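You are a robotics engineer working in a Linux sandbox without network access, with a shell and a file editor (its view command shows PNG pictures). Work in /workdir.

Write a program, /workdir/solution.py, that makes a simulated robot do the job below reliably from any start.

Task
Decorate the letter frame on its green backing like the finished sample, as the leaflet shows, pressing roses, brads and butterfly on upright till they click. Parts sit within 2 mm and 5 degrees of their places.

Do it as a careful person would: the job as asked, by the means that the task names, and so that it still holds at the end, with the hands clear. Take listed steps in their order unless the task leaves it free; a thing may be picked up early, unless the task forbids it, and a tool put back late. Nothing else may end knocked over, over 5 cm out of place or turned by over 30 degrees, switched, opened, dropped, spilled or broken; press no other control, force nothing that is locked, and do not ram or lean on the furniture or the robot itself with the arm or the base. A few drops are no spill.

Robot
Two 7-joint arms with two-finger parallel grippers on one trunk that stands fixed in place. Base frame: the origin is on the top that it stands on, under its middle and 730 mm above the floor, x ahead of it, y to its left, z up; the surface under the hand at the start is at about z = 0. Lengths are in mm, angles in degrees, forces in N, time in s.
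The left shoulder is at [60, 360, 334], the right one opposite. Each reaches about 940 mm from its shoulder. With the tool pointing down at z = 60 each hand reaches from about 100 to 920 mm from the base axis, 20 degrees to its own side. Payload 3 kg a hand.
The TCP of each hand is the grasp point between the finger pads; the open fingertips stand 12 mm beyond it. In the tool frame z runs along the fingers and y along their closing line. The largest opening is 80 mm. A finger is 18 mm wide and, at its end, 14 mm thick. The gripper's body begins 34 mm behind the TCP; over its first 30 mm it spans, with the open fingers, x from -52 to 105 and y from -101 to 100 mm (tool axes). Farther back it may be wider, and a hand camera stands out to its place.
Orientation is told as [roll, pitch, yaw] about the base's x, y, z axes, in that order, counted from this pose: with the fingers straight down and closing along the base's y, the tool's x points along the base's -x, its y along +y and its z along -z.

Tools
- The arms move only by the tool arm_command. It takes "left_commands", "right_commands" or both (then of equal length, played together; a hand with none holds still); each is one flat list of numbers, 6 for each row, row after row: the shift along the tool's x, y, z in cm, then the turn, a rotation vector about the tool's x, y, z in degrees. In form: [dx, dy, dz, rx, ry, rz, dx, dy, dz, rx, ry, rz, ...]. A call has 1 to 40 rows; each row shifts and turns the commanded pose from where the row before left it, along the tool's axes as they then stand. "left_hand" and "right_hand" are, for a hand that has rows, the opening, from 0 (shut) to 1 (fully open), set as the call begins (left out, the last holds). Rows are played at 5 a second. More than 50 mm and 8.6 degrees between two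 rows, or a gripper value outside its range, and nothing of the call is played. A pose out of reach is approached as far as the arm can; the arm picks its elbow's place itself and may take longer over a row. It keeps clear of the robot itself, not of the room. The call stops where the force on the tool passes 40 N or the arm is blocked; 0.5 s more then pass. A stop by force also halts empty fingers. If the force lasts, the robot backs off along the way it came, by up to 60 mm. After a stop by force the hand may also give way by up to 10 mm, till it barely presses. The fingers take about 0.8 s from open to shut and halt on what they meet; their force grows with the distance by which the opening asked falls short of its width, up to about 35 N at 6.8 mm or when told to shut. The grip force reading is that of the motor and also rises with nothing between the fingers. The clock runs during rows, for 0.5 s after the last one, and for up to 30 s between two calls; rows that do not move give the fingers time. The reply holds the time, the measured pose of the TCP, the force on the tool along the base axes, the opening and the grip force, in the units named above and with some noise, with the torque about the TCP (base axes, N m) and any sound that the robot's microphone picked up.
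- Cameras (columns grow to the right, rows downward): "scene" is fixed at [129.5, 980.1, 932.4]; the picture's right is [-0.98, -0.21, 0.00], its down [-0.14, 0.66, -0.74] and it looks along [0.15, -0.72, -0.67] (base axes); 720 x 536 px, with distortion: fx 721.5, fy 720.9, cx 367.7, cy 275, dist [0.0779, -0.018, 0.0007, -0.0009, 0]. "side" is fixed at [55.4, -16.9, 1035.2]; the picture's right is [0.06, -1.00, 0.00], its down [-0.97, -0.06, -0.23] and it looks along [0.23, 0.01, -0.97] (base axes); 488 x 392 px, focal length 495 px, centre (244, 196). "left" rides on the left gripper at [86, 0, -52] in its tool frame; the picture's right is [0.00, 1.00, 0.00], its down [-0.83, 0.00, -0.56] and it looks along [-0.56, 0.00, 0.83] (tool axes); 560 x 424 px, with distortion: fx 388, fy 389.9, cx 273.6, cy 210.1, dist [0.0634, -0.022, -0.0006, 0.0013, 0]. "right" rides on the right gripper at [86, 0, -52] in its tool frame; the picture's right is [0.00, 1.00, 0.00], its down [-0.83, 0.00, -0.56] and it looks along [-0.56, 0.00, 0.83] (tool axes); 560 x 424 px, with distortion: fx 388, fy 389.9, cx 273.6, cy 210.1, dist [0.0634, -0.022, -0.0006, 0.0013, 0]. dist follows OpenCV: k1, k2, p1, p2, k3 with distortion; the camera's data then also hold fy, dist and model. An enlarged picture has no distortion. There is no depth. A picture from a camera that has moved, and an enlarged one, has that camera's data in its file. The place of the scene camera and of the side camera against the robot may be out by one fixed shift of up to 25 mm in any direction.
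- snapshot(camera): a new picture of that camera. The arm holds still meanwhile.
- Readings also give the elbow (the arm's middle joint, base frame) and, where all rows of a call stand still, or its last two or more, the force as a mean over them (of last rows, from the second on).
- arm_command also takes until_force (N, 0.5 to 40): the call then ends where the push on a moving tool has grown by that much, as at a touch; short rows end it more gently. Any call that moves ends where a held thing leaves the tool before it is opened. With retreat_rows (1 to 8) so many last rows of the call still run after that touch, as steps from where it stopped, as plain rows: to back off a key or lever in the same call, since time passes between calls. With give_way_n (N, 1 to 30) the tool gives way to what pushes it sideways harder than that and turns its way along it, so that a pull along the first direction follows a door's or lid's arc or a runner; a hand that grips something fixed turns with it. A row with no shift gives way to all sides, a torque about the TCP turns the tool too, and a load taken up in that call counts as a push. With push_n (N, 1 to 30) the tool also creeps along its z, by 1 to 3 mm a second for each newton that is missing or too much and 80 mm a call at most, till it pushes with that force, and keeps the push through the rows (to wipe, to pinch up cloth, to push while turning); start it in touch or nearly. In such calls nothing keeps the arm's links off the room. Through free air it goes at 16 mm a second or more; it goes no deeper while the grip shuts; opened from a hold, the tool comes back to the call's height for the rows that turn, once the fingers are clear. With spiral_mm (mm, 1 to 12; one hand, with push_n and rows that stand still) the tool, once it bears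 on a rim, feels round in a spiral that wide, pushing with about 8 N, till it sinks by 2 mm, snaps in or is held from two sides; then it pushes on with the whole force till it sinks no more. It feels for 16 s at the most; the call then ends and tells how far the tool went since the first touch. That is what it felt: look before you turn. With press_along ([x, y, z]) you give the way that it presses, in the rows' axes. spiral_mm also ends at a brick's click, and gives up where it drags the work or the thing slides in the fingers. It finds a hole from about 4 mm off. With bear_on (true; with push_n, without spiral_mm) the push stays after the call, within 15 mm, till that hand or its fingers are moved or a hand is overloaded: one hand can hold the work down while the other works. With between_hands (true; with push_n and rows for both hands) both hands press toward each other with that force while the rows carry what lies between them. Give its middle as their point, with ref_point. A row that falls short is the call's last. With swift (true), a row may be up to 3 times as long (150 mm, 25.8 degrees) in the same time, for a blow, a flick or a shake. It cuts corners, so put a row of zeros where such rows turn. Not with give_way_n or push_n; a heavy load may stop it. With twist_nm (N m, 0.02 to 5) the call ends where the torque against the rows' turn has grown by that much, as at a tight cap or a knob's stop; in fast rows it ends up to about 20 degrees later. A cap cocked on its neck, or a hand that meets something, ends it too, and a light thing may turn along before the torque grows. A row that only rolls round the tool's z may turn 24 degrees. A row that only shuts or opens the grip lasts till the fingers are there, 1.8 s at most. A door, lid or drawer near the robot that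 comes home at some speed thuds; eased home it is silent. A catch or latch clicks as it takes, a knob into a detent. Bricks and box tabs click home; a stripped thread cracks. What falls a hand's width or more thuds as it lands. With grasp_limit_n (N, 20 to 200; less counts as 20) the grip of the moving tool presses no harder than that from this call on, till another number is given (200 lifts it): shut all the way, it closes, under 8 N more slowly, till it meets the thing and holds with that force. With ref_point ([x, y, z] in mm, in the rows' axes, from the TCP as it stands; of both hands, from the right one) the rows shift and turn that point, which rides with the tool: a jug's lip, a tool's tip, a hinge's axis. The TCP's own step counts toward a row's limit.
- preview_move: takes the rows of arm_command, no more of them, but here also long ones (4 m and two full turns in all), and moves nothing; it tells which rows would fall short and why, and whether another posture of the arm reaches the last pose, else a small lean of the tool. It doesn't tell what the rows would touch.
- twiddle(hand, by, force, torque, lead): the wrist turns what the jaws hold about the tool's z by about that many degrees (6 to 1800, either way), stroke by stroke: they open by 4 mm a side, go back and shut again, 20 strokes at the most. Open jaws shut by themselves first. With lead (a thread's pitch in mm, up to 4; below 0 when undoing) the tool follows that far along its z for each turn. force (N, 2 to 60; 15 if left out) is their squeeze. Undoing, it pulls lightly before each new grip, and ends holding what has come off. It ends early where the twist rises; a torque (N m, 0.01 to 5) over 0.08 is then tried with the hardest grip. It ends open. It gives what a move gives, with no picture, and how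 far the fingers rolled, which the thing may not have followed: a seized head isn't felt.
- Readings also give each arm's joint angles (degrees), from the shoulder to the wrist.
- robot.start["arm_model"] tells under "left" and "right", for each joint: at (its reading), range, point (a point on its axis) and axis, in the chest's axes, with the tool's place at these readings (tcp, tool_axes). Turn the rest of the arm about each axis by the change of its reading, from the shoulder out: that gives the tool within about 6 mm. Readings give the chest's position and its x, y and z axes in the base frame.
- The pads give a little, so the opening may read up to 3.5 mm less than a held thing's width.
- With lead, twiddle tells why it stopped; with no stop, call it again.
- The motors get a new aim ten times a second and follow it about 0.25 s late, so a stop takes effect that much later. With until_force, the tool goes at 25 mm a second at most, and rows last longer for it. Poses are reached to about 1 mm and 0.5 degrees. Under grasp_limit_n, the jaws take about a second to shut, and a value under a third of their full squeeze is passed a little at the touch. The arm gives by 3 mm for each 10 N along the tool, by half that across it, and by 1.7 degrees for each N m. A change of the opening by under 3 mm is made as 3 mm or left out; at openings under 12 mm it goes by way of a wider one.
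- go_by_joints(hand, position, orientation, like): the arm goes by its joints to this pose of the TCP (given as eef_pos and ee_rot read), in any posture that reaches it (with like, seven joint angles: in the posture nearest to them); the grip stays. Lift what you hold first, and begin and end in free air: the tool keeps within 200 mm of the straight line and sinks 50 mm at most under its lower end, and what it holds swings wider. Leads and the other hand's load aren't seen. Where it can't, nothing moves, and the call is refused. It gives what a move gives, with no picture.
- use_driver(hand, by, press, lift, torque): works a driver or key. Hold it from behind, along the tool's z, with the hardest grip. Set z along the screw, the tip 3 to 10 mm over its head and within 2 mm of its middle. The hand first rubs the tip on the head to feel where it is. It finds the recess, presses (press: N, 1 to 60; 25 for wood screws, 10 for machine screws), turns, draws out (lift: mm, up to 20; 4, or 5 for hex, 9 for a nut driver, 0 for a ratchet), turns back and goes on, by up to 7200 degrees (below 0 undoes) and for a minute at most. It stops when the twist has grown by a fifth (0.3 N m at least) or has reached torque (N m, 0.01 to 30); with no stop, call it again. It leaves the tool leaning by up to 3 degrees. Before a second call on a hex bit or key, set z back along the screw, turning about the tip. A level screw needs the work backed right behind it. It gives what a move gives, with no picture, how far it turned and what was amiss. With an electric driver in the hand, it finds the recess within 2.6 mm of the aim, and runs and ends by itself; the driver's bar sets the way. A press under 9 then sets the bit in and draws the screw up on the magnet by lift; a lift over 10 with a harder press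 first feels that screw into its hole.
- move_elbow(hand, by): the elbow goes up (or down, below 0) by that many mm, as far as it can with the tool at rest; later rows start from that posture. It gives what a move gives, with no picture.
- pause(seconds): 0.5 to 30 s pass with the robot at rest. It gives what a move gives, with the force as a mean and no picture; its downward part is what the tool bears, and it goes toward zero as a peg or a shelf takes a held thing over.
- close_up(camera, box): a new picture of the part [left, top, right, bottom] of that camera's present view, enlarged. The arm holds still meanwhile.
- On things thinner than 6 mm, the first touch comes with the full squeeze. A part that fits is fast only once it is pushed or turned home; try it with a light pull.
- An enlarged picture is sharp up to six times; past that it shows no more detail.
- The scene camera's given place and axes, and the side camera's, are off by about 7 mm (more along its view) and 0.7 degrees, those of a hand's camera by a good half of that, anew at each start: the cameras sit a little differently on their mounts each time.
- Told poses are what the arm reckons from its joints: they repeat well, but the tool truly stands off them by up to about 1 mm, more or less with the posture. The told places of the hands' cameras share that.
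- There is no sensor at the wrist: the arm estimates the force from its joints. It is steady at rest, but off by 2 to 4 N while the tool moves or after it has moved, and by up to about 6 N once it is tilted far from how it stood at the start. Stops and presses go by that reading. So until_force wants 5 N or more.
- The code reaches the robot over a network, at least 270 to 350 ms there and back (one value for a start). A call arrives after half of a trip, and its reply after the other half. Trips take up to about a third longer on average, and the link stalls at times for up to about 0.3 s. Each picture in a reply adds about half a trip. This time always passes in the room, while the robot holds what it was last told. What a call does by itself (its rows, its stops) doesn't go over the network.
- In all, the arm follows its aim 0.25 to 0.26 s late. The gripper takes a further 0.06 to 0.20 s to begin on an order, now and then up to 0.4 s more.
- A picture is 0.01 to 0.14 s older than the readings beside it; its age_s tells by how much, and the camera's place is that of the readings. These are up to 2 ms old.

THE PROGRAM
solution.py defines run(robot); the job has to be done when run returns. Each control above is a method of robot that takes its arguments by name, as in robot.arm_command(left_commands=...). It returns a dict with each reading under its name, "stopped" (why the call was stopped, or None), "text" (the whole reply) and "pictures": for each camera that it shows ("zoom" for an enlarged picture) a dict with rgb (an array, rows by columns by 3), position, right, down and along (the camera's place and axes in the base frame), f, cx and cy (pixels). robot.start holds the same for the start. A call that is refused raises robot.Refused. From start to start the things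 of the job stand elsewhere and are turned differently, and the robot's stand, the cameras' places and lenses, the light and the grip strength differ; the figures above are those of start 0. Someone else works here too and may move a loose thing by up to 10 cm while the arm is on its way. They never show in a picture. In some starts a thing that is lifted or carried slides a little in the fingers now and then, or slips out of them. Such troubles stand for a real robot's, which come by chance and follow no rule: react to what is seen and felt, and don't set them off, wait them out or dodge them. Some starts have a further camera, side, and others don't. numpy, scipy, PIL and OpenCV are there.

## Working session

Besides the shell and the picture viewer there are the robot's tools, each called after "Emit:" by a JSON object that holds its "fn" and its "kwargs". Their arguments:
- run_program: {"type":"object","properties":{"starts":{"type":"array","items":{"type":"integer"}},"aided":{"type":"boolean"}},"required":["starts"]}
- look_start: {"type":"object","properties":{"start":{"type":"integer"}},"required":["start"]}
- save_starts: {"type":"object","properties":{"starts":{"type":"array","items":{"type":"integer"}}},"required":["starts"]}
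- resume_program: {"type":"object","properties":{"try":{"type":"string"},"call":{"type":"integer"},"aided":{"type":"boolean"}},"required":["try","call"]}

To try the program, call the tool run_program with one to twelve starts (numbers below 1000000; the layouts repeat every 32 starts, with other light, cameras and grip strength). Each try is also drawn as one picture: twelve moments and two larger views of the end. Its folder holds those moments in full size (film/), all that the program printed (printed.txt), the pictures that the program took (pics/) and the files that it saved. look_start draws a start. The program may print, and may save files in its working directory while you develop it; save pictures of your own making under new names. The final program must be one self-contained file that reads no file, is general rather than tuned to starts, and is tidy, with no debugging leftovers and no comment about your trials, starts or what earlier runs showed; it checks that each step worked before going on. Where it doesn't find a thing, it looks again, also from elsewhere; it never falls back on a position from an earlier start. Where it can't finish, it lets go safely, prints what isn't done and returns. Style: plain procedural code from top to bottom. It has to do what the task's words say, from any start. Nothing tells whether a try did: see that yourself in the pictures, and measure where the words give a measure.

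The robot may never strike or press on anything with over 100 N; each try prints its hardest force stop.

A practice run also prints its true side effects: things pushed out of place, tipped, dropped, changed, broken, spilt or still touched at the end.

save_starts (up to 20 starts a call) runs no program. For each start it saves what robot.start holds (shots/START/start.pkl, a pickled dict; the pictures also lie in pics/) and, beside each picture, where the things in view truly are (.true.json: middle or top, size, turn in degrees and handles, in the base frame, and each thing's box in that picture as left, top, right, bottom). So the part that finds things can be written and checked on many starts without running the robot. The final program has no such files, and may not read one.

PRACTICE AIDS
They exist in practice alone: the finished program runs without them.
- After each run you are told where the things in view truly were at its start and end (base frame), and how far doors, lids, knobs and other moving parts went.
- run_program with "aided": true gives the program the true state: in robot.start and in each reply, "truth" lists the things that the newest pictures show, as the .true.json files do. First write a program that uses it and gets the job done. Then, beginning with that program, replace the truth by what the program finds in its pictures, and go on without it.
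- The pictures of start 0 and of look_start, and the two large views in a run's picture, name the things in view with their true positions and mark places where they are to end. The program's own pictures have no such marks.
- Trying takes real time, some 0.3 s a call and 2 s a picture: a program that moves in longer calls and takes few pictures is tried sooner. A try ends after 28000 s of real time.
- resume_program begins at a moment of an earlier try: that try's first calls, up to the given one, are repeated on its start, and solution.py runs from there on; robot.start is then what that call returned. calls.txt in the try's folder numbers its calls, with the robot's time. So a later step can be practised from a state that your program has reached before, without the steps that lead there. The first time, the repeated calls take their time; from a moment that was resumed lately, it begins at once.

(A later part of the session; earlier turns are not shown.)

```bash
cd /workdir && wc -l src/* && cat src/00_head* src/10_arm*
```

```text
   11 src/00_head.py
  182 src/10_arm.py
  158 src/20_motion.py
   92 src/30_pictures.py
  125 src/35_edges.py
   59 src/40_tables.py
   89 src/42_shapes.py
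   63 src/44_kinds.py
   71 src/45_fitting.py
  148 src/50_spotting.py
  241 src/55_search.py
  172 src/60_planning.py
  171 src/70_handling.py
   86 src/80_seating.py
  135 src/90_run.py
 1803 total
"""Decorates the letter frame: finds the parts with the hand cameras and sets them on their pegs in the leaflet's order."""
from types import SimpleNamespace

import cv2
import numpy as np
from numpy.linalg import norm
from scipy.interpolate import CubicSpline
from scipy.optimize import least_squares
from scipy.spatial.transform import Rotation


# ---------------------------------------------------------------- geometry

UP = np.array([0.0, 0.0, 1.0])
DOWN = np.diag([-1.0, 1.0, -1.0])


def turn(axis, degrees):
    """Rotation matrices about x, y or z (axis 0, 1, 2) for one angle or many."""
    a = np.radians(degrees)
    i, j = (axis + 1) % 3, (axis + 2) % 3
    R = np.zeros(np.shape(a) + (3, 3))
    R[..., axis, axis] = 1
    R[..., i, i] = R[..., j, j] = np.cos(a)
    R[..., j, i] = np.sin(a)
    R[..., i, j] = -np.sin(a)
    return R


def twist(vector):
    """Rotation matrix of a rotation vector in degrees."""
    return Rotation.from_rotvec(vector, degrees=True).as_matrix()


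def twist_of(R):
    return Rotation.from_matrix(R).as_rotvec(degrees=True)


def tool_axes(yaw, lean=0.0, roll=0.0):
    """Tool pointing down; a positive lean tips it about its closing line, raising the camera."""
    return turn(2, yaw) @ turn(1, lean) @ turn(0, roll) @ DOWN


def wrap(degrees, period=360.0):
    return (degrees + period / 2) % period - period / 2


def unit(v):
    return v / np.maximum(norm(v, axis=-1, keepdims=True), 1e-9)


def heading(v):
    return np.degrees(np.arctan2(v[1], v[0]))


def within(points, width, height, u=0.0, v=0.0):
    return (abs(points[..., 0] - u) < width / 2) & (abs(points[..., 1] - v) < height / 2)


def tilt_of(R):
    return np.degrees(np.arccos(np.clip(R[2, 2], -1, 1)))


# ---------------------------------------------------------------- the arms' model

HANDS = ("left", "right")
OTHER = {"left": "right", "right": "left"}
MIRROR = {"left": -1.0, "right": 1.0}
SHOULDER = {"left": np.array([60.0, 360.0, 334.0]), "right": np.array([60.0, -360.0, 334.0])}
LINKS = [(0, 0, 0), (0, 0, -90), (0, 316, 90), (82.5, 0, 90), (-82.5, 384, -90), (0, 0, 90), (88, 0, 90)]
JOINT_LOW = np.array([-164.0, -99, -164, 6, -164, -33, -209])
JOINT_HIGH = np.array([164.0, 99, 164, 169, 164, 179, 119])
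REST = np.array([0.0, -28, 0, 105, 0, 103, 0])

# Balls that cover an arm: link, centre in that link's axes, radius. Link 7 is the tool.
ARM_BALLS = np.array(
    [(1, 0, 0, z, 62) for z in (-65, 0, 65)]
    + [(2, 0, 0, z, 60) for z in (-230, -170, -110)] + [(2, 35, 35, -55, 58)]
    + [(3, 0, 0, z, 60) for z in (-52, 0, 52)] + [(3, -45, 45, 30, 58)]
    + [(4, 0, 0, -285, 60), (4, 0, 15, -225, 58), (4, 0, 60, -165, 40), (4, 0, 80, -115, 32),
       (4, 0, 80, -65, 38), (4, 0, 65, 0, 54), (4, 0, 0, 0, 54)]
    + [(6, 0, 0, z, 47) for z in (-35, 5, 45, 70)] + [(6, 38, 38, 80, 26), (6, 50, 50, 80, 22)], float)
TOOL_BALLS = np.array(
    [(7, 0, y, z, 25) for y in (-80, -48, -16, 16, 48, 80) for z in (-58, -98)]
    + [(7, -36, 0, -58, 21), (7, 55, 0, -74, 12), (7, 87, 0, -54, 20)], float)
NO_LOAD = np.zeros((0, 5))
FINGERTIP = 12.0


def link_frames(hand, joints):
    """Origins and axes of the seven links and the tool for each row of joint readings."""
    s = MIRROR[hand]
    q = np.atleast_2d(joints) * [s, 1, s, -1, s, -1, s] + [0, 0, 0, 0, 0, 180, 45 * s]
    p, R = np.tile(SHOULDER[hand], (len(q), 1)), np.tile(np.eye(3), (len(q), 1, 1))
    origins, axes = [], []
    for i, (a, d, alpha) in enumerate(LINKS):
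        p = p + R[:, :, 0] * a
        R = R @ turn(0, alpha) @ turn(2, q[:, i])
        p = p + R[:, :, 2] * d
        origins.append(p)
        axes.append(R)
    origins.append(p + R[:, :, 2] * 207)
    axes.append(R @ turn(2, 180 - 45 * s))
    return np.stack(origins, 1), np.stack(axes, 1)


def postures(hand, p, R, step=6.0):
    """All joint readings that put the tool at this pose, the last joint taken in steps."""
    s = MIRROR[hand]
    q7 = np.arange(-162, 163, step)
    R6 = R @ turn(2, 45 * s - 180 - q7) @ turn(0, -90)
    v = SHOULDER[hand] - (p - 207 * R[:, 2] - 88 * R6[:, :, 0])
    upper, fore = np.hypot(316, 82.5), np.hypot(384, 82.5)
    bend = (upper ** 2 + fore ** 2 - (v * v).sum(1)) / (2 * upper * fore)
    q4 = np.arccos(np.clip(bend, -1, 1)) - np.arctan(82.5 / 316) - np.arctan(82.5 / 384) - np.pi
    across = np.sign(82.5 - 82.5 * np.cos(q4) - 316 * np.sin(q4))
    v6 = np.einsum("nij,ni->nj", R6, v)
    along = (82.5 * np.sin(q4) - 316 * np.cos(q4) - 384) / np.hypot(v6[:, 0], v6[:, 1])
    ok = (abs(bend) < 1) & (abs(along) < 1)
    q4, q7, R6, v, v6, across, along = (a[ok] for a in (np.degrees(q4), q7, R6, v, v6, across, along))
    found = []
    for wrist in (1, -1):
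        q6 = np.degrees(np.arctan2(v6[:, 0], v6[:, 1]) + wrist * np.arccos(along))
        R5 = R6 @ turn(2, -q6) @ turn(0, -90)
        v5 = np.einsum("nij,ni->jn", R5, v)
        q5 = -np.degrees(np.arctan2(v5[1] * across, v5[0] * across))
        R3 = R5 @ turn(2, -q5) @ turn(0, 90) @ turn(2, -q4) @ turn(0, -90)
        for e in (1, -1):
            q1 = np.degrees(np.arctan2(e * R3[:, 1, 2], e * R3[:, 0, 2]))
            q2 = e * np.degrees(np.arccos(np.clip(R3[:, 2, 2], -1, 1)))
            q3 = np.degrees(np.arctan2(e * R3[:, 2, 1], -e * R3[:, 2, 0]))
            found.append(np.c_[s * q1, q2, s * q3, -q4, s * q5, wrap(180 - q6), s * q7 - 45])
    J = np.concatenate(found)
    return J[((J > JOINT_LOW + 1) & (J < JOINT_HIGH - 1)).all(1)]


def ball_centres(hand, joints, balls):
    origins, axes = link_frames(hand, joints)
    link = balls[:, 0].astype(int)
    return origins[:, link] + np.einsum("nkij,kj->nki", axes[:, link], balls[:, 1:4])


def box_distance(c, low, high):
    return norm(np.maximum(np.maximum(np.subtract(low, c), c - high), 0), axis=-1)


def room_distance(job, c):
    """Distance of points from the walls, the wall shelf, the leaflet and sample, the pole and the fixed cameras."""
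    x, y, z = c[..., 0], c[..., 1], c[..., 2]
    middle = job.backing.p[1]
    display = np.maximum.reduce([(520 + 0.5 * z - x) / 1.118, z - 272, y - middle - 370])
    rise = np.maximum(z - 120, 0)
    pole = np.hypot(x + 0.09 * rise, y) - 22 - 0.2 * rise
    foot = np.minimum(box_distance(c, (-125, -30, 85), (72, 30, 122)), np.maximum(np.hypot(x, y) - 47, z - 90))
    chair = np.maximum(x + 170, z - 260)
    cameras = [norm(c - place, axis=-1) - 60 for place in job.fixed_cameras]
    shelf = np.hypot(np.maximum(490 - x, 0), np.maximum(820 - z, 0))
    return np.minimum.reduce([745 - x, y - middle + 625, display, pole, foot, chair, shelf] + cameras)


def column_distance(hand, c):
    """Distance of points from the space round an arm's foot and column that the controller keeps free."""
    r = np.hypot(c[..., 0] - 60, c[..., 1] - 0.99 * SHOULDER[hand][1])
    drums = [np.stack([r - radius, c[..., 2] - top]) for radius, top in ((102, 95), (91, 146), (70, 300))]
    return np.min([np.minimum(d.max(0), 0) + norm(np.maximum(d, 0), axis=0) for d in drums], 0)


def clearance(job, hand, joints, floor=0.0, other=REST, opening=80.0):
    """Free space round an arm and its load in each posture: to the room, the other arm, itself and a level floor."""
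    balls = np.r_[ARM_BALLS, TOOL_BALLS, [(7, 0, side * (opening / 2 + 6), 0, 13) for side in (-1, 0, 1)], job.load[hand]]
    link, radius = balls[:, 0], balls[:, 4]
    c = ball_centres(hand, joints, balls)
    fixed = np.minimum.reduce([room_distance(job, c), column_distance(OTHER[hand], c), c[..., 2] - floor])
    fixed[:, link >= 4] = np.minimum(fixed[:, link >= 4], column_distance(hand, c[:, link >= 4]))
    gaps = [(fixed - radius).min(1)]
    far = np.r_[ARM_BALLS, TOOL_BALLS]
    wrist, inner = (link >= 6) | (link == 4) & (balls[:, 3] > -100), link <= 2
    for a, ra, b, rb in [(c[:, wrist], radius[wrist], c[:, inner], radius[inner]),
                         (c, radius + 30, ball_centres(OTHER[hand], other, far), far[:, 4])]:
        squared = (a * a).sum(2)[:, :, None] + (b * b).sum(2)[:, None] - 2 * a @ b.transpose(0, 2, 1)
        gaps.append((np.sqrt(np.maximum(squared, 0)) - ra[:, None] - rb).min((1, 2)))
    return np.minimum.reduce(gaps)


def strain(hand, joints):
    """How awkward each posture is: near a joint's end, near a singularity, or with the elbow swung out."""
    origins, axes = link_frames(hand, joints)
    spin = axes[:, :7, :, 2]
    jacobian = np.concatenate([np.cross(spin, origins[:, 7:] - origins[:, :7]) / 300, spin], 2)
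    weakest = np.linalg.svd(jacobian, compute_uv=False)[:, -1]
    room = np.minimum(joints - JOINT_LOW, JOINT_HIGH - joints) / [15, 12, 15, 9, 15, 12, 20]
    return (4 * (np.maximum(1 - room, 0) ** 2).sum(1) + 6 * np.maximum(1 - weakest / 0.2, 0) ** 2
            + (joints[:, 2] / 110) ** 2 + (joints[:, 4] / 160) ** 2 + (joints[:, 0] / 130) ** 2)
```

```bash
cd /workdir && cat src/20_motion* src/44_kinds*
```

```text
# ---------------------------------------------------------------- moving

CRUISE_FLOOR = 44.0
STILL = [0.0] * 6


class Setback(Exception):
    """A step did not come off; the caller looks again and tries anew."""


def pose(job, hand):
    """The tool's measured place and axes."""
    turned = Rotation.from_euler("xyz", job.now[hand + "_ee_rot"], degrees=True).as_matrix()
    return job.now[hand + "_eef_pos"] + job.bias[hand], turned @ DOWN


def joints_now(job, hand):
    return np.array(job.now[hand + "_joint angles"], float)


def opening_now(job, hand):
    return job.now[hand + "_opening"]


def forget(job, part):
    job.loose = [other for other in job.loose if other is not part]


def lose(job, part, where):
    """Notes that a part is no longer where it was, and where to look for it first."""
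    forget(job, part)
    job.lost_at = np.r_[where[:2], 0]


def command(job, hand, control, arguments):
    """Runs a control of the robot, listens for a click, and notices if the held part has gone."""
    try:
        job.now = control(**arguments)
    except job.robot.Refused as refusal:
        raise Setback(f"the arm refused a move: {refusal}") from None
    stopped, part = job.now["stopped"], job.held
    job.clicked |= any(line.startswith("heard") and ("snap" in line or "click" in line) for line in job.now["text"].splitlines())
    if stopped or norm(pose(job, hand)[0] - job.aim[hand][0]) > 8:
        job.aim[hand] = pose(job, hand)
    if part and hand == job.hand:
        opening, squeeze = opening_now(job, hand), job.now[hand + "_finger_force"]
        if "left the tool" in str(stopped) or opening < 4 or opening < part.grip - 0.5 and squeeze < 1:
            job.held, job.load[hand] = None, NO_LOAD
            lose(job, part, pose(job, hand)[0])
            raise Setback(f"the {part.kind} has slipped out of the fingers")
    return stopped


def play(job, hand, rows, opening=None, **options):
    """One arm_command for one hand; gives the reason if it was stopped."""
    options[hand + "_commands"] = [float(v) for row in rows for v in row]
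    if opening is not None:
        options[hand + "_hand"] = float(np.clip(opening / 80, 0, 1))
    return command(job, hand, job.robot.arm_command, options)


def slide(job, hand, legs, rest=0, **options):
    """Moves the tool along straight legs, each given by the place and axes at its end and a speed."""
    rows = []
    for p, R, speed in legs:
        p0, R0 = job.aim[hand]
        spin = twist_of(R0.T @ R)
        count = int(np.ceil(max(norm(p - p0) / (0.2 * speed), norm(spin) / 8, 1)))
        rows += [np.r_[(R0 @ twist(spin * i / count)).T @ (p - p0) / count / 10, spin / count] for i in range(count)]
        job.aim[hand] = (p, R)
    return play(job, hand, rows + [STILL] * rest, **options)


def move(job, hand, p, R, **options):
    """A straight move through free air that has to arrive."""
    if slide(job, hand, [(p, R, 150)], 1, **options) or norm(pose(job, hand)[0] - p) > 4:
        raise Setback("the arm did not get to its place")


def between(a, b, step=4.0):
    return np.linspace(a, b, int(abs(b - a).max() / step) + 2)


def way_is_free(job, hand, a, b, needed):
    return clearance(job, hand, between(a, b), CRUISE_FLOOR - needed, joints_now(job, OTHER[hand])).min() >= needed


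def find_way(job, hand, start, goal, roundabout):
    """Postures to pass through from start to goal, all clear of the room and the robot."""
    other = joints_now(job, OTHER[hand])
    most = clearance(job, hand, np.array([start, goal]), 0, other).min()
    for needed in (min(20, most - 2), min(8, most - 5)):
        if not roundabout and way_is_free(job, hand, start, goal, needed):
            return [goal]
        share = job.random.uniform(0, 1, (600, 1))
        vias = start + share * (goal - start) + job.random.normal(0, 1, (600, 7)) * job.random.uniform(3, 35, (600, 1))
        vias += job.random.uniform(0, 1, (600, 1)) ** 2 * (REST - vias) * [1, 1, 1, 1, 0, 1, 0]
        vias = np.clip(vias, JOINT_LOW + 8, JOINT_HIGH - 8)
        vias = vias[clearance(job, hand, vias, CRUISE_FLOOR, other) > (70 if roundabout else 25)]
        vias = vias[np.argsort(norm(vias - start, axis=1) + norm(vias - goal, axis=1))][:120]
        outward, inward = [], []
        for via in vias:
            leaves, arrives = way_is_free(job, hand, start, via, needed), way_is_free(job, hand, via, goal, needed)
            if leaves and arrives:
                return [via, goal]
            if leaves or arrives:
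                (outward if leaves else inward).append(via)
        for a in outward[:6]:
            for b in inward[:6]:
                if way_is_free(job, hand, a, b, needed):
                    return [a, b, goal]
    raise Setback("there is no free way for the arm")


def swing(job, hand, goal, target=None, roundabout=False):
    """Takes the arm by its joints to a posture, in legs short enough to keep to the checked way."""
    stops = [joints_now(job, hand)]
    for corner in find_way(job, hand, stops[0], goal, roundabout):
        stops += list(between(stops[-1], corner, 75.0)[1:])
    origins, axes = link_frames(hand, np.array(stops))
    for i in range(1, len(stops)):
        p, R = target if target and i == len(stops) - 1 else (origins[i, 7], axes[i, 7])
        angles = Rotation.from_matrix(R @ DOWN).as_euler("xyz", degrees=True)
        before = job.now
        try:
            stopped = command(job, hand, job.robot.go_by_joints, {
                "hand": hand, "position": (p - job.bias[hand]).tolist(), "orientation": angles.tolist(), "like": stops[i].tolist()})
        except Setback:
            if roundabout or job.now is not before:
                raise
            return swing(job, hand, goal, target, True)
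        if stopped or norm(pose(job, hand)[0] - p) > 8:
            raise Setback("the arm was stopped on its way")
        job.aim[hand] = (p, R)


def park(job, hand):
    if abs(joints_now(job, hand) - REST).max() > 5:
        swing(job, hand, REST)


def best_posture(job, hand, p, R, near, floor=0.0, pull=1.0, opening=80.0):
    """The easiest posture for a tool pose, with a liking for those near a given one; and its cost."""
    J = postures(hand, p, R)
    if not len(J):
        return None, np.inf
    free = clearance(job, hand, J, floor, opening=opening)
    cost = strain(hand, J) + 6 * np.maximum(1 - free / 25, 0) ** 2 + 8 * np.maximum(3 - free, 0)
    cost += pull * (norm(J - near, axis=1) / 150) ** 2
    return J[np.argmin(cost)], cost.min()


def go_to(job, hand, p, R, posture):
    """Takes the tool through free air to a pose, after getting the other arm out of the way."""
    park(job, OTHER[hand])
    job.hand = hand
    swing(job, hand, posture, (p, R))
    play(job, hand, [STILL])
SHAPES = make_shapes()


def outline_grips(shape):
    """Further grips across a flat part, wherever two facing spots of its outline meet the pads."""
    found = []
    for angle in range(0, 180, 15):
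        q = (shape.top[:, :3] @ turn(2, angle))[:, :2]
        options = []
        for offset in range(-24, 25, 3):
            pad, core = q[abs(q[:, 1] - offset) < 9], q[abs(q[:, 1] - offset) < 6]
            if len(core) > 8:
                a, b = pad[pad[:, 0].argmin()], pad[pad[:, 0].argmax()]
                slant = abs(a[1] - b[1]) / (b[0] - a[0] + 8) + (b[0] - a[0] - np.ptp(core[:, 0])) / 6
                if b[0] - a[0] < 68 and slant < 0.5:
                    middle = turn(2, angle)[:2, :2] @ ((a[0] + b[0]) / 2, offset)
                    options.append((*middle, angle, b[0] - a[0], 6 + 12 * slant + abs(offset) / 6))
        found += sorted(options, key=lambda grip: grip[4])[:3]
    return found


def kind_of(name, tint, tips, grips, waist=None, tipped=(), period=360, clicks=False):
    """What there is to know about a kind of part.

    tint: its colour; tips: the lowest and highest level for the fingertips;
    grips: the middle, direction, width and drawback of each (those without one also suit the part's seat);
    waist: where a round part is held when it lies tipped over; tipped: the tilts at which it then rests.
    """
    grips = [(*grip, 0) for grip in grips] + ([] if waist or name in ("frame", "collar") else outline_grips(SHAPES[name]))
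    return SimpleNamespace(shape=SHAPES[name], tint=np.array(tint), tips=tips, grips=grips, waist=waist,
                           tipped=tipped, period=period, clicks=clicks)


def round_kind(name, tint, tips, width, waist, tipped, period=360):
    return kind_of(name, tint, tips, [(0, 0, angle, width) for angle in range(0, 180, 15)], waist, tipped, period, True)


KINDS = {
    "frame": kind_of("frame", (-0.05, 0.03), (1.6, 3), [(-60, 4, 0, 44), (60, 4, 0, 44), (0, 81, 90, 42), (0, -77, 90, 50)]),
    "curled swirl": kind_of("curled swirl", (0.40, -0.28), (3, 6), [(1.9, -16.2, 44, 12.3), (0, 12, 0, 28.5)]),
    "long swirl": kind_of("long swirl", (0.42, -0.30), (3, 6), [(8.4, 0.1, 174, 12.6), (6.6, -8.1, 164, 13)]),
    "letter": kind_of("letter", (0.44, -0.42), (9.3, 10.3), [(0, 4, 0, 45.6)]),
    "butterfly": kind_of("butterfly", (0.53, -0.56), (6.3, 7.5), [(0, -1.1, 90, 26.5)], clicks=True),
    "collar": kind_of("collar", (-0.13, -0.43), (2, 4), [(*turn(2, a)[:2, 0] * 2.5, a, 48.5) for a in range(0, 360, 72)], period=72),
    "pearl": round_kind("pearl", (0.10, -0.10), (2.5, 5.5), 14, 7, (98, 125, 150, 175), 1),
    "brass brad": round_kind("brass brad", (0.39, -0.64), (2.5, 5.5), 17.8, 5, (35, 90, 180)),
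    "steel brad": round_kind("steel brad", (0.12, -0.08), (2.5, 5.5), 17.8, 5, (35, 90, 180)),
    "teal rose": round_kind("teal rose", (-0.32, -0.21), (5, 9), 23.6, 12, (62, 180)),
    "pink rose": round_kind("pink rose", (0.52, 0.02), (5, 9), 32, 13, (45, 180)),
    "cream rose": round_kind("cream rose", (0.11, -0.32), (5, 9), 36.4, 14, (38, 180))}

# The leaflet's order: each part, what it sits on, its place there, and how far its pegs stand up.
DESIGN = [
    ("frame", "backing", (0, 0, 0), 8),
    ("curled swirl", "frame", (-65, 70, 8), 5), ("long swirl", "frame", (65, -60, 8), 5), ("letter", "backing", (0, 0, 0), 5),
    ("butterfly", "frame", (0, 81, 8), 5), ("collar", "frame", (60, 40, 8), 13), ("collar", "frame", (-60, -26, 8), 13),
    ("pearl", "frame", (70, 78, 8), 5), ("pearl", "frame", (47, 89, 8), 5),
    ("brass brad", "frame", (-20, -75, 8), 5), ("steel brad", "frame", (4, -75, 8), 5), ("steel brad", "frame", (28, -75, 8), 5),
    ("teal rose", "frame", (-62, 21, 8), 5), ("teal rose", "frame", (63, -5, 8), 5), ("teal rose", "frame", (-55, -78, 8), 5),
    ("pink rose", "frame", (60, 40, 16), 5), ("cream rose", "frame", (-60, -26, 16), 5)]
FRAME_PEGS = [(-74, 78, 13), (-59, 50, 13), (72.5, -45, 13), (63, -84, 13)] + [
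    (u, v, z + rise) for kind, base, (u, v, z), rise in DESIGN if base == "frame" and "swirl" not in kind]
ORANGE_TINT = np.array([0.40, -0.635])
```

```bash
cd /workdir && cat src/60_planning* src/70_handling*
```

```text
# ---------------------------------------------------------------- choosing a grip

HOVER, STATION = 45.0, 130.0
LEANS = (0, 25, 45, 54, -11, -22)


def way_out(R):
    """The direction in which open fingers leave a part: upward, within the plane of their pads."""
    return R @ unit((UP @ R - [0, 0, 1]) * [1, 0, 1])


def station(p, R):
    """The tool's place from which the camera looks down on a grip."""
    return p + STATION * way_out(R) - 15 * R[:, 0]


def hand_boxes(width, opening):
    """Boxes, in the tool's axes and to one side, that cover a finger between shut and open, and the gripper's body."""
    near, far = width / 2, opening / 2
    return np.array([[(-9, near, -10), (9, far + 14, 12)], [(-10, near + 8, -22), (10, far + 22, -6)],
                     [(-10, near + 13, -40), (10, far + 29, -16)], [(-24, 0, -110), (24, 101, -34)],
                     [(-52, 0, -75), (-24, 17, -44.5)], [(66, 0, -75), (106, 21, -33)]])


def ground_gap(job, p, R, width, opening):
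    """How far the hand's lowest corner stays over whatever surface lies under it."""
    boxes = hand_boxes(width, opening)
    corners = np.array([(x, side * y, z) for low, high in boxes for x in (low[0], high[0])
                        for y in np.linspace(low[1], high[1], 3) for z in (high[2],) for side in (1, -1)]) @ R.T + p
    return (corners[:, 2] - level_at(job, corners, 1.0)).min()


def obstacles(job, but):
    """Points on all parts but one, and on the frame's pegs."""
    parts = [part for part in job.loose + seated_parts(job)[1:] if part is not but]
    points = [np.r_[SHAPES[part.kind].cloud[::2], SHAPES[part.kind].top[::2, :3]] @ part.R.T + part.p for part in parts]
    frame = job.seats[0].part
    return np.concatenate(points + [np.array(FRAME_PEGS) @ frame.R.T + frame.p if frame else np.zeros((0, 3))])


def part_gap(points, p, R, width, opening):
    """How near the hand comes to these points, at a grip and on its way there."""
    points = points[(points[:, 2] > p[2] - 20) & (norm(points[:, :2] - p[:2], axis=1) < 130)]
    q = (points - p - np.array([0, 12, 24])[:, None, None] * way_out(R)) @ R
    q[..., 1] = abs(q[..., 1])
    return min(box_distance(q, low, high).min(initial=20.0) for low, high in hand_boxes(width, opening))


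def crowding(gap):
    return 10 * max(1 - gap / 5, 0) ** 2 + 25 * (gap < 0.7)


def levelled(R):
    return twist(unit(np.cross(R[:, 2], UP)) * tilt_of(R)) @ R


def grips_on(part):
    """Every way to grip a part where it lies: the tool's pose, the width, how far it may be raised, and whether it is square."""
    spec, tilt = KINDS[part.kind], tilt_of(part.R)
    for u, v, angle, width, drawback in spec.grips:
        for flip, lean in ((flip, lean) for flip in (-90, 90) for lean in LEANS):
            if spec.waist and tilt > 13:
                R = tool_axes(heading(part.R[:, 2]) + angle + flip, lean)
                across = spec.shape.cloud @ part.R.T @ R[:, 1] if angle != 90 else np.array([-width, width]) / 2
                middle = part.p + spec.waist * part.R[:, 2]
                middle += R[:, 1] * ((across.min() + across.max()) / 2 - (middle - part.p) @ R[:, 1])
                yield SimpleNamespace(p=middle - R @ (-3, 0, 8), R=R, width=np.ptp(across), spare=3.0, square=False, cost=2.0 * (angle != 90))
                continue
            for axes in [part.R, levelled(part.R)] if tilt > 13 else [part.R]:
                R = axes @ tool_axes(angle + flip, lean)
                p = part.p + part.R @ (u, v, spec.tips[0]) - R @ (-9 * np.clip(lean / 35, -1, 1), 0, FINGERTIP)
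                yield SimpleNamespace(p=p, R=R, width=width, spare=spec.tips[1] - spec.tips[0],
                                      square=lean == 0 and tilt <= 13 and not drawback, cost=drawback + 3.0 * (axes is not part.R))


def held_as(part, p, R):
    """A part's pose in the axes of a tool at this pose."""
    return (part.p - p) @ R, R.T @ part.R


def tool_for(hold, p, R):
    """The tool's pose that brings a part, held like this, to a pose."""
    return p - R @ hold[1].T @ hold[0], R @ hold[1].T


def seat_pose(job, seat):
    base = job.backing if seat.base == "backing" else job.seats[0].part
    return base.p + base.R @ seat.place, base.R


def righting(axis):
    """The lean that stands a held part up best, given its axis in the tool's axes, and the tilt that remains."""
    lean = np.clip(wrap(np.degrees(np.arctan2(axis[0], -axis[2])) - 15) + 15, -22, 52)
    return lean, np.degrees(np.arccos(np.clip(tool_axes(0, lean)[2] @ axis, -1, 1)))


def reach_cost(job, hand, p, R, width, near=REST):
    """How hard it is for an arm to work at a pose and at its station; and the posture for the station."""
    J, cost = best_posture(job, hand, p, R, near, -40, 0.3, width + 9)
    if cost > 100:
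        return np.inf, None
    J, above = best_posture(job, hand, station(p, R), R, J, 0, 6, width + 9)
    return cost + above / 2, J


def alike(plan, hand, grip, degrees):
    return plan.hand == hand and np.trace(grip.R @ plan.R.T) > 1 + 2 * np.cos(np.radians(degrees))


def best_plan(job, part, seat, liked=None):
    """The best hand and grip to take a part straight to its seat, or else to a free spot where it will lie better."""
    points, goal = obstacles(job, part), seat_pose(job, seat)
    grips = []
    for grip in grips_on(part):
        places = [grip.p + shift * grip.R[:, 0] for shift in ((0, 4, -4) if grip.square and KINDS[part.kind].waist else (0,))]
        lifts = [max(0.8 - ground_gap(job, p, grip.R, grip.width, grip.width + 9), 0) for p in places]
        lift, index = min(lifts), np.argmin(lifts)
        grip.p = places[index] + lift * UP
        grip.cost += (index > 0) + lift / 2 + 20 * max(lift - grip.spare, 0)
        if grip.cost < 60:
            grip.cost += crowding(part_gap(points, grip.p, grip.R, grip.width, grip.width + 9))
            grips.append(grip)
    plans = []
    for grip in grips:
        hold = held_as(part, grip.p, grip.R)
        for hand in job.calibrated:
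            failures = sum(alike(failed, hand, grip, 12) and norm(failed.p - grip.p) < 12 for failed in job.failures)
            cost = grip.cost + (hand != job.hand) + 10 * failures - 4 * bool(liked and alike(liked, hand, grip, 25))
            plans.append(SimpleNamespace(**{**vars(grip), "cost": cost + 18 + 6 * seat.detours + righting(hold[1][:, 2])[1] / 3}, hand=hand, turns=None))
            for spin in range(0, 360, KINDS[part.kind].period if part.kind == "collar" else 30 if part.kind == "pearl" else 360):
                if grip.square:
                    p, R = tool_for(hold, goal[0], goal[1] @ turn(2, spin))
                    plans.append(SimpleNamespace(**{**vars(grip), "cost": cost}, hand=hand, turns=turn(2, spin), goal=(p, R)))
    best = SimpleNamespace(cost=160.0)
    for plan in sorted(plans, key=lambda plan: plan.cost):
        if plan.turns is not None and plan.cost < best.cost:
            plan.cost += crowding(part_gap(points, *plan.goal, plan.width, plan.width + 5))
        if plan.turns is not None and plan.cost < best.cost:
            plan.cost += reach_cost(job, plan.hand, *plan.goal, plan.width)[0]
        if plan.cost < best.cost:
            cost, plan.posture = reach_cost(job, plan.hand, plan.p, plan.R, plan.width)
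            plan.cost += cost
            best = min(best, plan, key=lambda plan: plan.cost)
    if best.cost >= 160:
        lose(job, part, part.p)
        raise Setback(f"there is no way to grip the {part.kind}")
    return best


def free_spot(job, hand, part, hold, width):
    """The tool's pose for laying a held part down, as upright as may be, where both hands get at it well."""
    shape, lean = SHAPES[part.kind], righting(hold[1][:, 2])[0]
    points = obstacles(job, part)
    spots = np.array([(u, v, -8) for u in range(-330, 331, 15) for v in range(-150, 121, 15)]) @ job.backing.R.T + job.backing.p
    rim = spots[:, None] + np.c_[circle(min(shape.radius, 110) + 22, count=16), np.zeros(16)]
    uneven = (level_at(job, rim) != 6).mean(1) + (level_at(job, spots) != 6)
    room = np.min([norm(spots - other.p, axis=1) - SHAPES[other.kind].radius for other in job.loose if other is not part]
                  + [np.full(len(spots), 200.0)], 0) - shape.radius
    from_feet = np.min([column_distance(side, spots) for side in HANDS] + [room_distance(job, spots) + 40], 0)
    costs = 60 * uneven + np.maximum(50 - room, 0) / 2 + np.maximum(130 - from_feet, 0) / 8 + norm(spots - middle_of(part), axis=1) / 200
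    choices = []
    for index in np.argsort(costs)[:12:2]:
        for yaw in range(0, 360, 30):
            R = tool_axes(yaw, lean)
            p = resting(shape, R @ hold[1], spots[index]) - R @ hold[0]
            p = p + UP * max(1.0 - ground_gap(job, p, R, width, width + 9), 0.3)
            cost, J = reach_cost(job, hand, p, R, width, joints_now(job, hand))
            choices.append((cost + costs[index] + crowding(part_gap(points, p, R, width, width + 9)), p, R, J))
    cost, p, R, J = min(choices, key=lambda choice: choice[0])
    if J is None:
        raise Setback("there is no free spot within reach")
    return p, R, J
# ---------------------------------------------------------------- picking up and laying down

TOUCH = 8.0
GRIP_FORCE = 25.0
COLLAR_SQUEEZE = 5.0
FIRM_HOLD = [3, 3, 6, 1.5, 1.5, 0.01]
LOOSE_HOLD = [0.7, 0.7, 0.7, 0.05, 0.05, 0.01]


def look_at(job, hand, part):
    """An enlarged picture of a part, in which the others count as hidden unless they lie lower on the work."""
    others = [other for other in job.loose if other is not part] + [
        other for other in seated_parts(job)[1:] if other is not part and other.p[2] > part.p[2] - 4]
    return without(photograph(job, hand, middle_of(part), 2.4 * SHAPES[part.kind].radius + 30), others, 1.0)


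def recognise(job, part, view):
    """Finds a part anew near its known place, in a picture from above."""
    point = grounded(job, middle_of(part))
    seen = spot_frame(view) if part.kind == "frame" else identify(view, [part.kind], point, 8)
    unmoved = guess_near(view, part.kind, part.p, part.R)
    if unmoved.share > 0.5 and unmoved.merit > (seen.merit if seen else 13):
        seen = unmoved
    if part.kind != "frame" and (not seen or seen.share < 0.6 or seen.off > 0.18):
        seen = max([guess for guess in (seen, identify(view, SMALL_KINDS, point, 8)) if guess], key=merit_of, default=None)
    if not seen or seen.kind != part.kind:
        lose(job, part, part.p)
        if seen:
            note_part(job, seen)
        raise Setback(f"the {part.kind} is not where it was seen")
    part.p, part.R = seen.p, seen.R


def settle(job, views, part):
    """Takes a part to lie flat where it nearly does so, wholly on the mat or wholly on the table."""
    shape = SHAPES[part.kind]
    points = shape.cloud @ part.R.T + part.p
    levels = np.r_[level_at(job, points, 2), level_at(job, points, -2)]
    if np.ptp(levels) == 0 and levels[0] < 10 and tilt_of(part.R) < (13 if KINDS[part.kind].waist else 6):
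        R = levelled(part.R)
        p = resting(shape, R, np.r_[middle_of(part)[:2], levels[0]])
        part.p, part.R, _ = refine(views, shape, p, R, [0, 0, 1.2, 50, 50, 0], (1, 0.6, 0.6, 0.4, 0.3, 0.3))


def rise(job, hand):
    """Takes a hand that is low down back up to where it can swing freely."""
    p, R = pose(job, hand)
    legs = []
    if p[2] < 62:
        p = p + 25 * (UP if job.held else way_out(R))
        legs.append((p, R, 60))
    if p[2] < 125:
        legs.append((p + way_out(R) * (145 - p[2]) / way_out(R)[2] - 15 * R[:, 0], R, 150))
        slide(job, hand, legs, 1)


def approach(job, part, seat):
    """Brings a hand over a part, measures how it lies, and gives the plan for gripping it."""
    plan = best_plan(job, part, seat)
    for _ in range(4):
        hand, job.trying = plan.hand, plan
        go_to(job, hand, station(plan.p, plan.R), plan.R, plan.posture)
        views = [look_at(job, hand, part)]
        recognise(job, part, views[0])
        plan = best_plan(job, part, seat, plan)
        if alike(job.trying, plan.hand, plan, 25):
            move(job, hand, plan.p + HOVER * way_out(plan.R), plan.R, opening=plan.width + 9)
            views.append(look_at(job, hand, part))
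            measure(views, part)
            if min(appraise(view, part.kind, part.p, part.R).share for view in views) < 0.3:
                lose(job, part, part.p)
                raise Setback(f"the {part.kind} does not show as it should")
            settle(job, views, part)
            plan, job.trying = best_plan(job, part, seat, plan), plan
            if alike(job.trying, plan.hand, plan, 25):
                return plan
            rise(job, hand)
    raise Setback(f"there is no settled way to grip the {part.kind}")


def follow_hand(job):
    """Keeps the pose of the held part up to date."""
    p, R = pose(job, job.hand)
    job.held.p, job.held.R = p + R @ job.held.hold[0], R @ job.held.hold[1]


def load_balls(part):
    """Balls, in the tool's axes, that cover a held part."""
    shape = SHAPES[part.kind]
    cells = np.unique(np.rint(np.r_[shape.cloud, shape.top[:, :3]][:, :2] / 24), axis=0) * 24
    centres = np.c_[cells, np.full(len(cells), shape.middle[2])] @ part.hold[1].T + part.hold[0]
    return np.c_[np.full(len(cells), 7), centres, np.full(len(cells), 16)]


def sense_hold(job, firmness, share_before=0.0):
    """Looks at the part in the fingers and learns how it sits there; gives how far it has shifted and tipped.

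    If it has moved or shows worse than before, it is looked for as having slid down or swung between the pads.
    """
    part, shape = job.held, SHAPES[job.held.kind]
    follow_hand(job)
    view = photograph(job, job.hand, middle_of(part), 2.2 * shape.radius + 20)
    tcp, axes = view.tool

    def fit(firmness, drop=0, pitch=0):
        swung = twist(pitch * axes[:, 1])
        p, R, share = refine([view], shape, tcp + swung @ (part.p - tcp) - drop * UP, swung @ part.R, firmness)
        return SimpleNamespace(p=p, R=R, share=share, shift=norm(p + R @ shape.middle - middle_of(part)))

    best = fit(firmness)
    if best.share < max(share_before - 0.12, 0.4) or share_before and best.shift > 1:
        best = max([best] + [fit(LOOSE_HOLD, drop, pitch) for drop in (0, 3, 6) for pitch in (0, -14, 14)], key=lambda fit: fit.share)
    tipped = tilt_of(part.R.T @ best.R)
    if best.share > 0.3:
        part.p, part.R = best.p, best.R
    part.hold, part.share = held_as(part, tcp, axes), best.share
    return best.shift, tipped


def pick_up(job, part, plan):
    """Grips a part as planned, learns how it sits in the fingers, and lifts it."""
    hand, job.trying = plan.hand, plan
    legs = [(plan.p + HOVER * way_out(plan.R), plan.R, 25), (plan.p + 6 * way_out(plan.R), plan.R, 25), (plan.p, plan.R, 15)]
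    touched = slide(job, hand, legs, opening=plan.width + 9, until_force=TOUCH)
    if norm(pose(job, hand)[0] - plan.p) > 3:
        raise Setback(f"the fingers did not get down to the {part.kind}")
    if touched:
        slide(job, hand, [(pose(job, hand)[0] + 0.8 * UP, plan.R, 25)])
    if part.kind == "collar":
        play(job, hand, [STILL] * 3, plan.width - COLLAR_SQUEEZE)
    else:
        play(job, hand, [STILL] * 7, 0, grasp_limit_n=GRIP_FORCE)
    part.grip = opening_now(job, hand)
    part.width = part.grip + (COLLAR_SQUEEZE if part.kind == "collar" else 1.2)
    if part.width < 7.5 or job.now[hand + "_finger_force"] < 1 or plan.square and abs(part.width - plan.width) > 4.5:
        raise Setback(f"the fingers did not close on the {part.kind} as they should")
    p, R = pose(job, hand)
    part.p = part.p + R[:, 1] * ((p - plan.p) @ R[:, 1])
    job.held, part.hold = part, held_as(part, p, R)
    sense_hold(job, FIRM_HOLD if plan.square else LOOSE_HOLD)
    job.load[hand], job.trying = load_balls(part), None
    rise(job, hand)


def release(job):
    """Opens the fingers a little and draws them away from the part."""
    hand, part = job.hand, job.held
    follow_hand(job)
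    job.held, job.load[hand] = None, NO_LOAD
    play(job, hand, [STILL] * 3, max(part.width + 5, opening_now(job, hand) + 5))
    draw_back(job, hand)


def draw_back(job, hand):
    """Draws the fingers straight out from a part, up to about the height of hovering."""
    p, R = pose(job, hand)
    slide(job, hand, [(p + 24 * way_out(R), R, 40), (p + (HOVER + 5) * way_out(R), R, 130)], 1)
    job.aim[hand] = pose(job, hand)


def lay_down(job):
    """Lays the held part on a free spot of the mat, as upright as the grip allows."""
    hand, part = job.hand, job.held
    play(job, hand, [STILL])
    sense_hold(job, LOOSE_HOLD, part.share)
    p, R, posture = free_spot(job, hand, part, part.hold, part.width)
    go_to(job, hand, station(p, R), R, posture)
    move(job, hand, p + HOVER * UP, R)
    slide(job, hand, [(p + 10 * UP, R, 25), (p, R, 12)], until_force=TOUCH)
    release(job)
    rise(job, hand)
```

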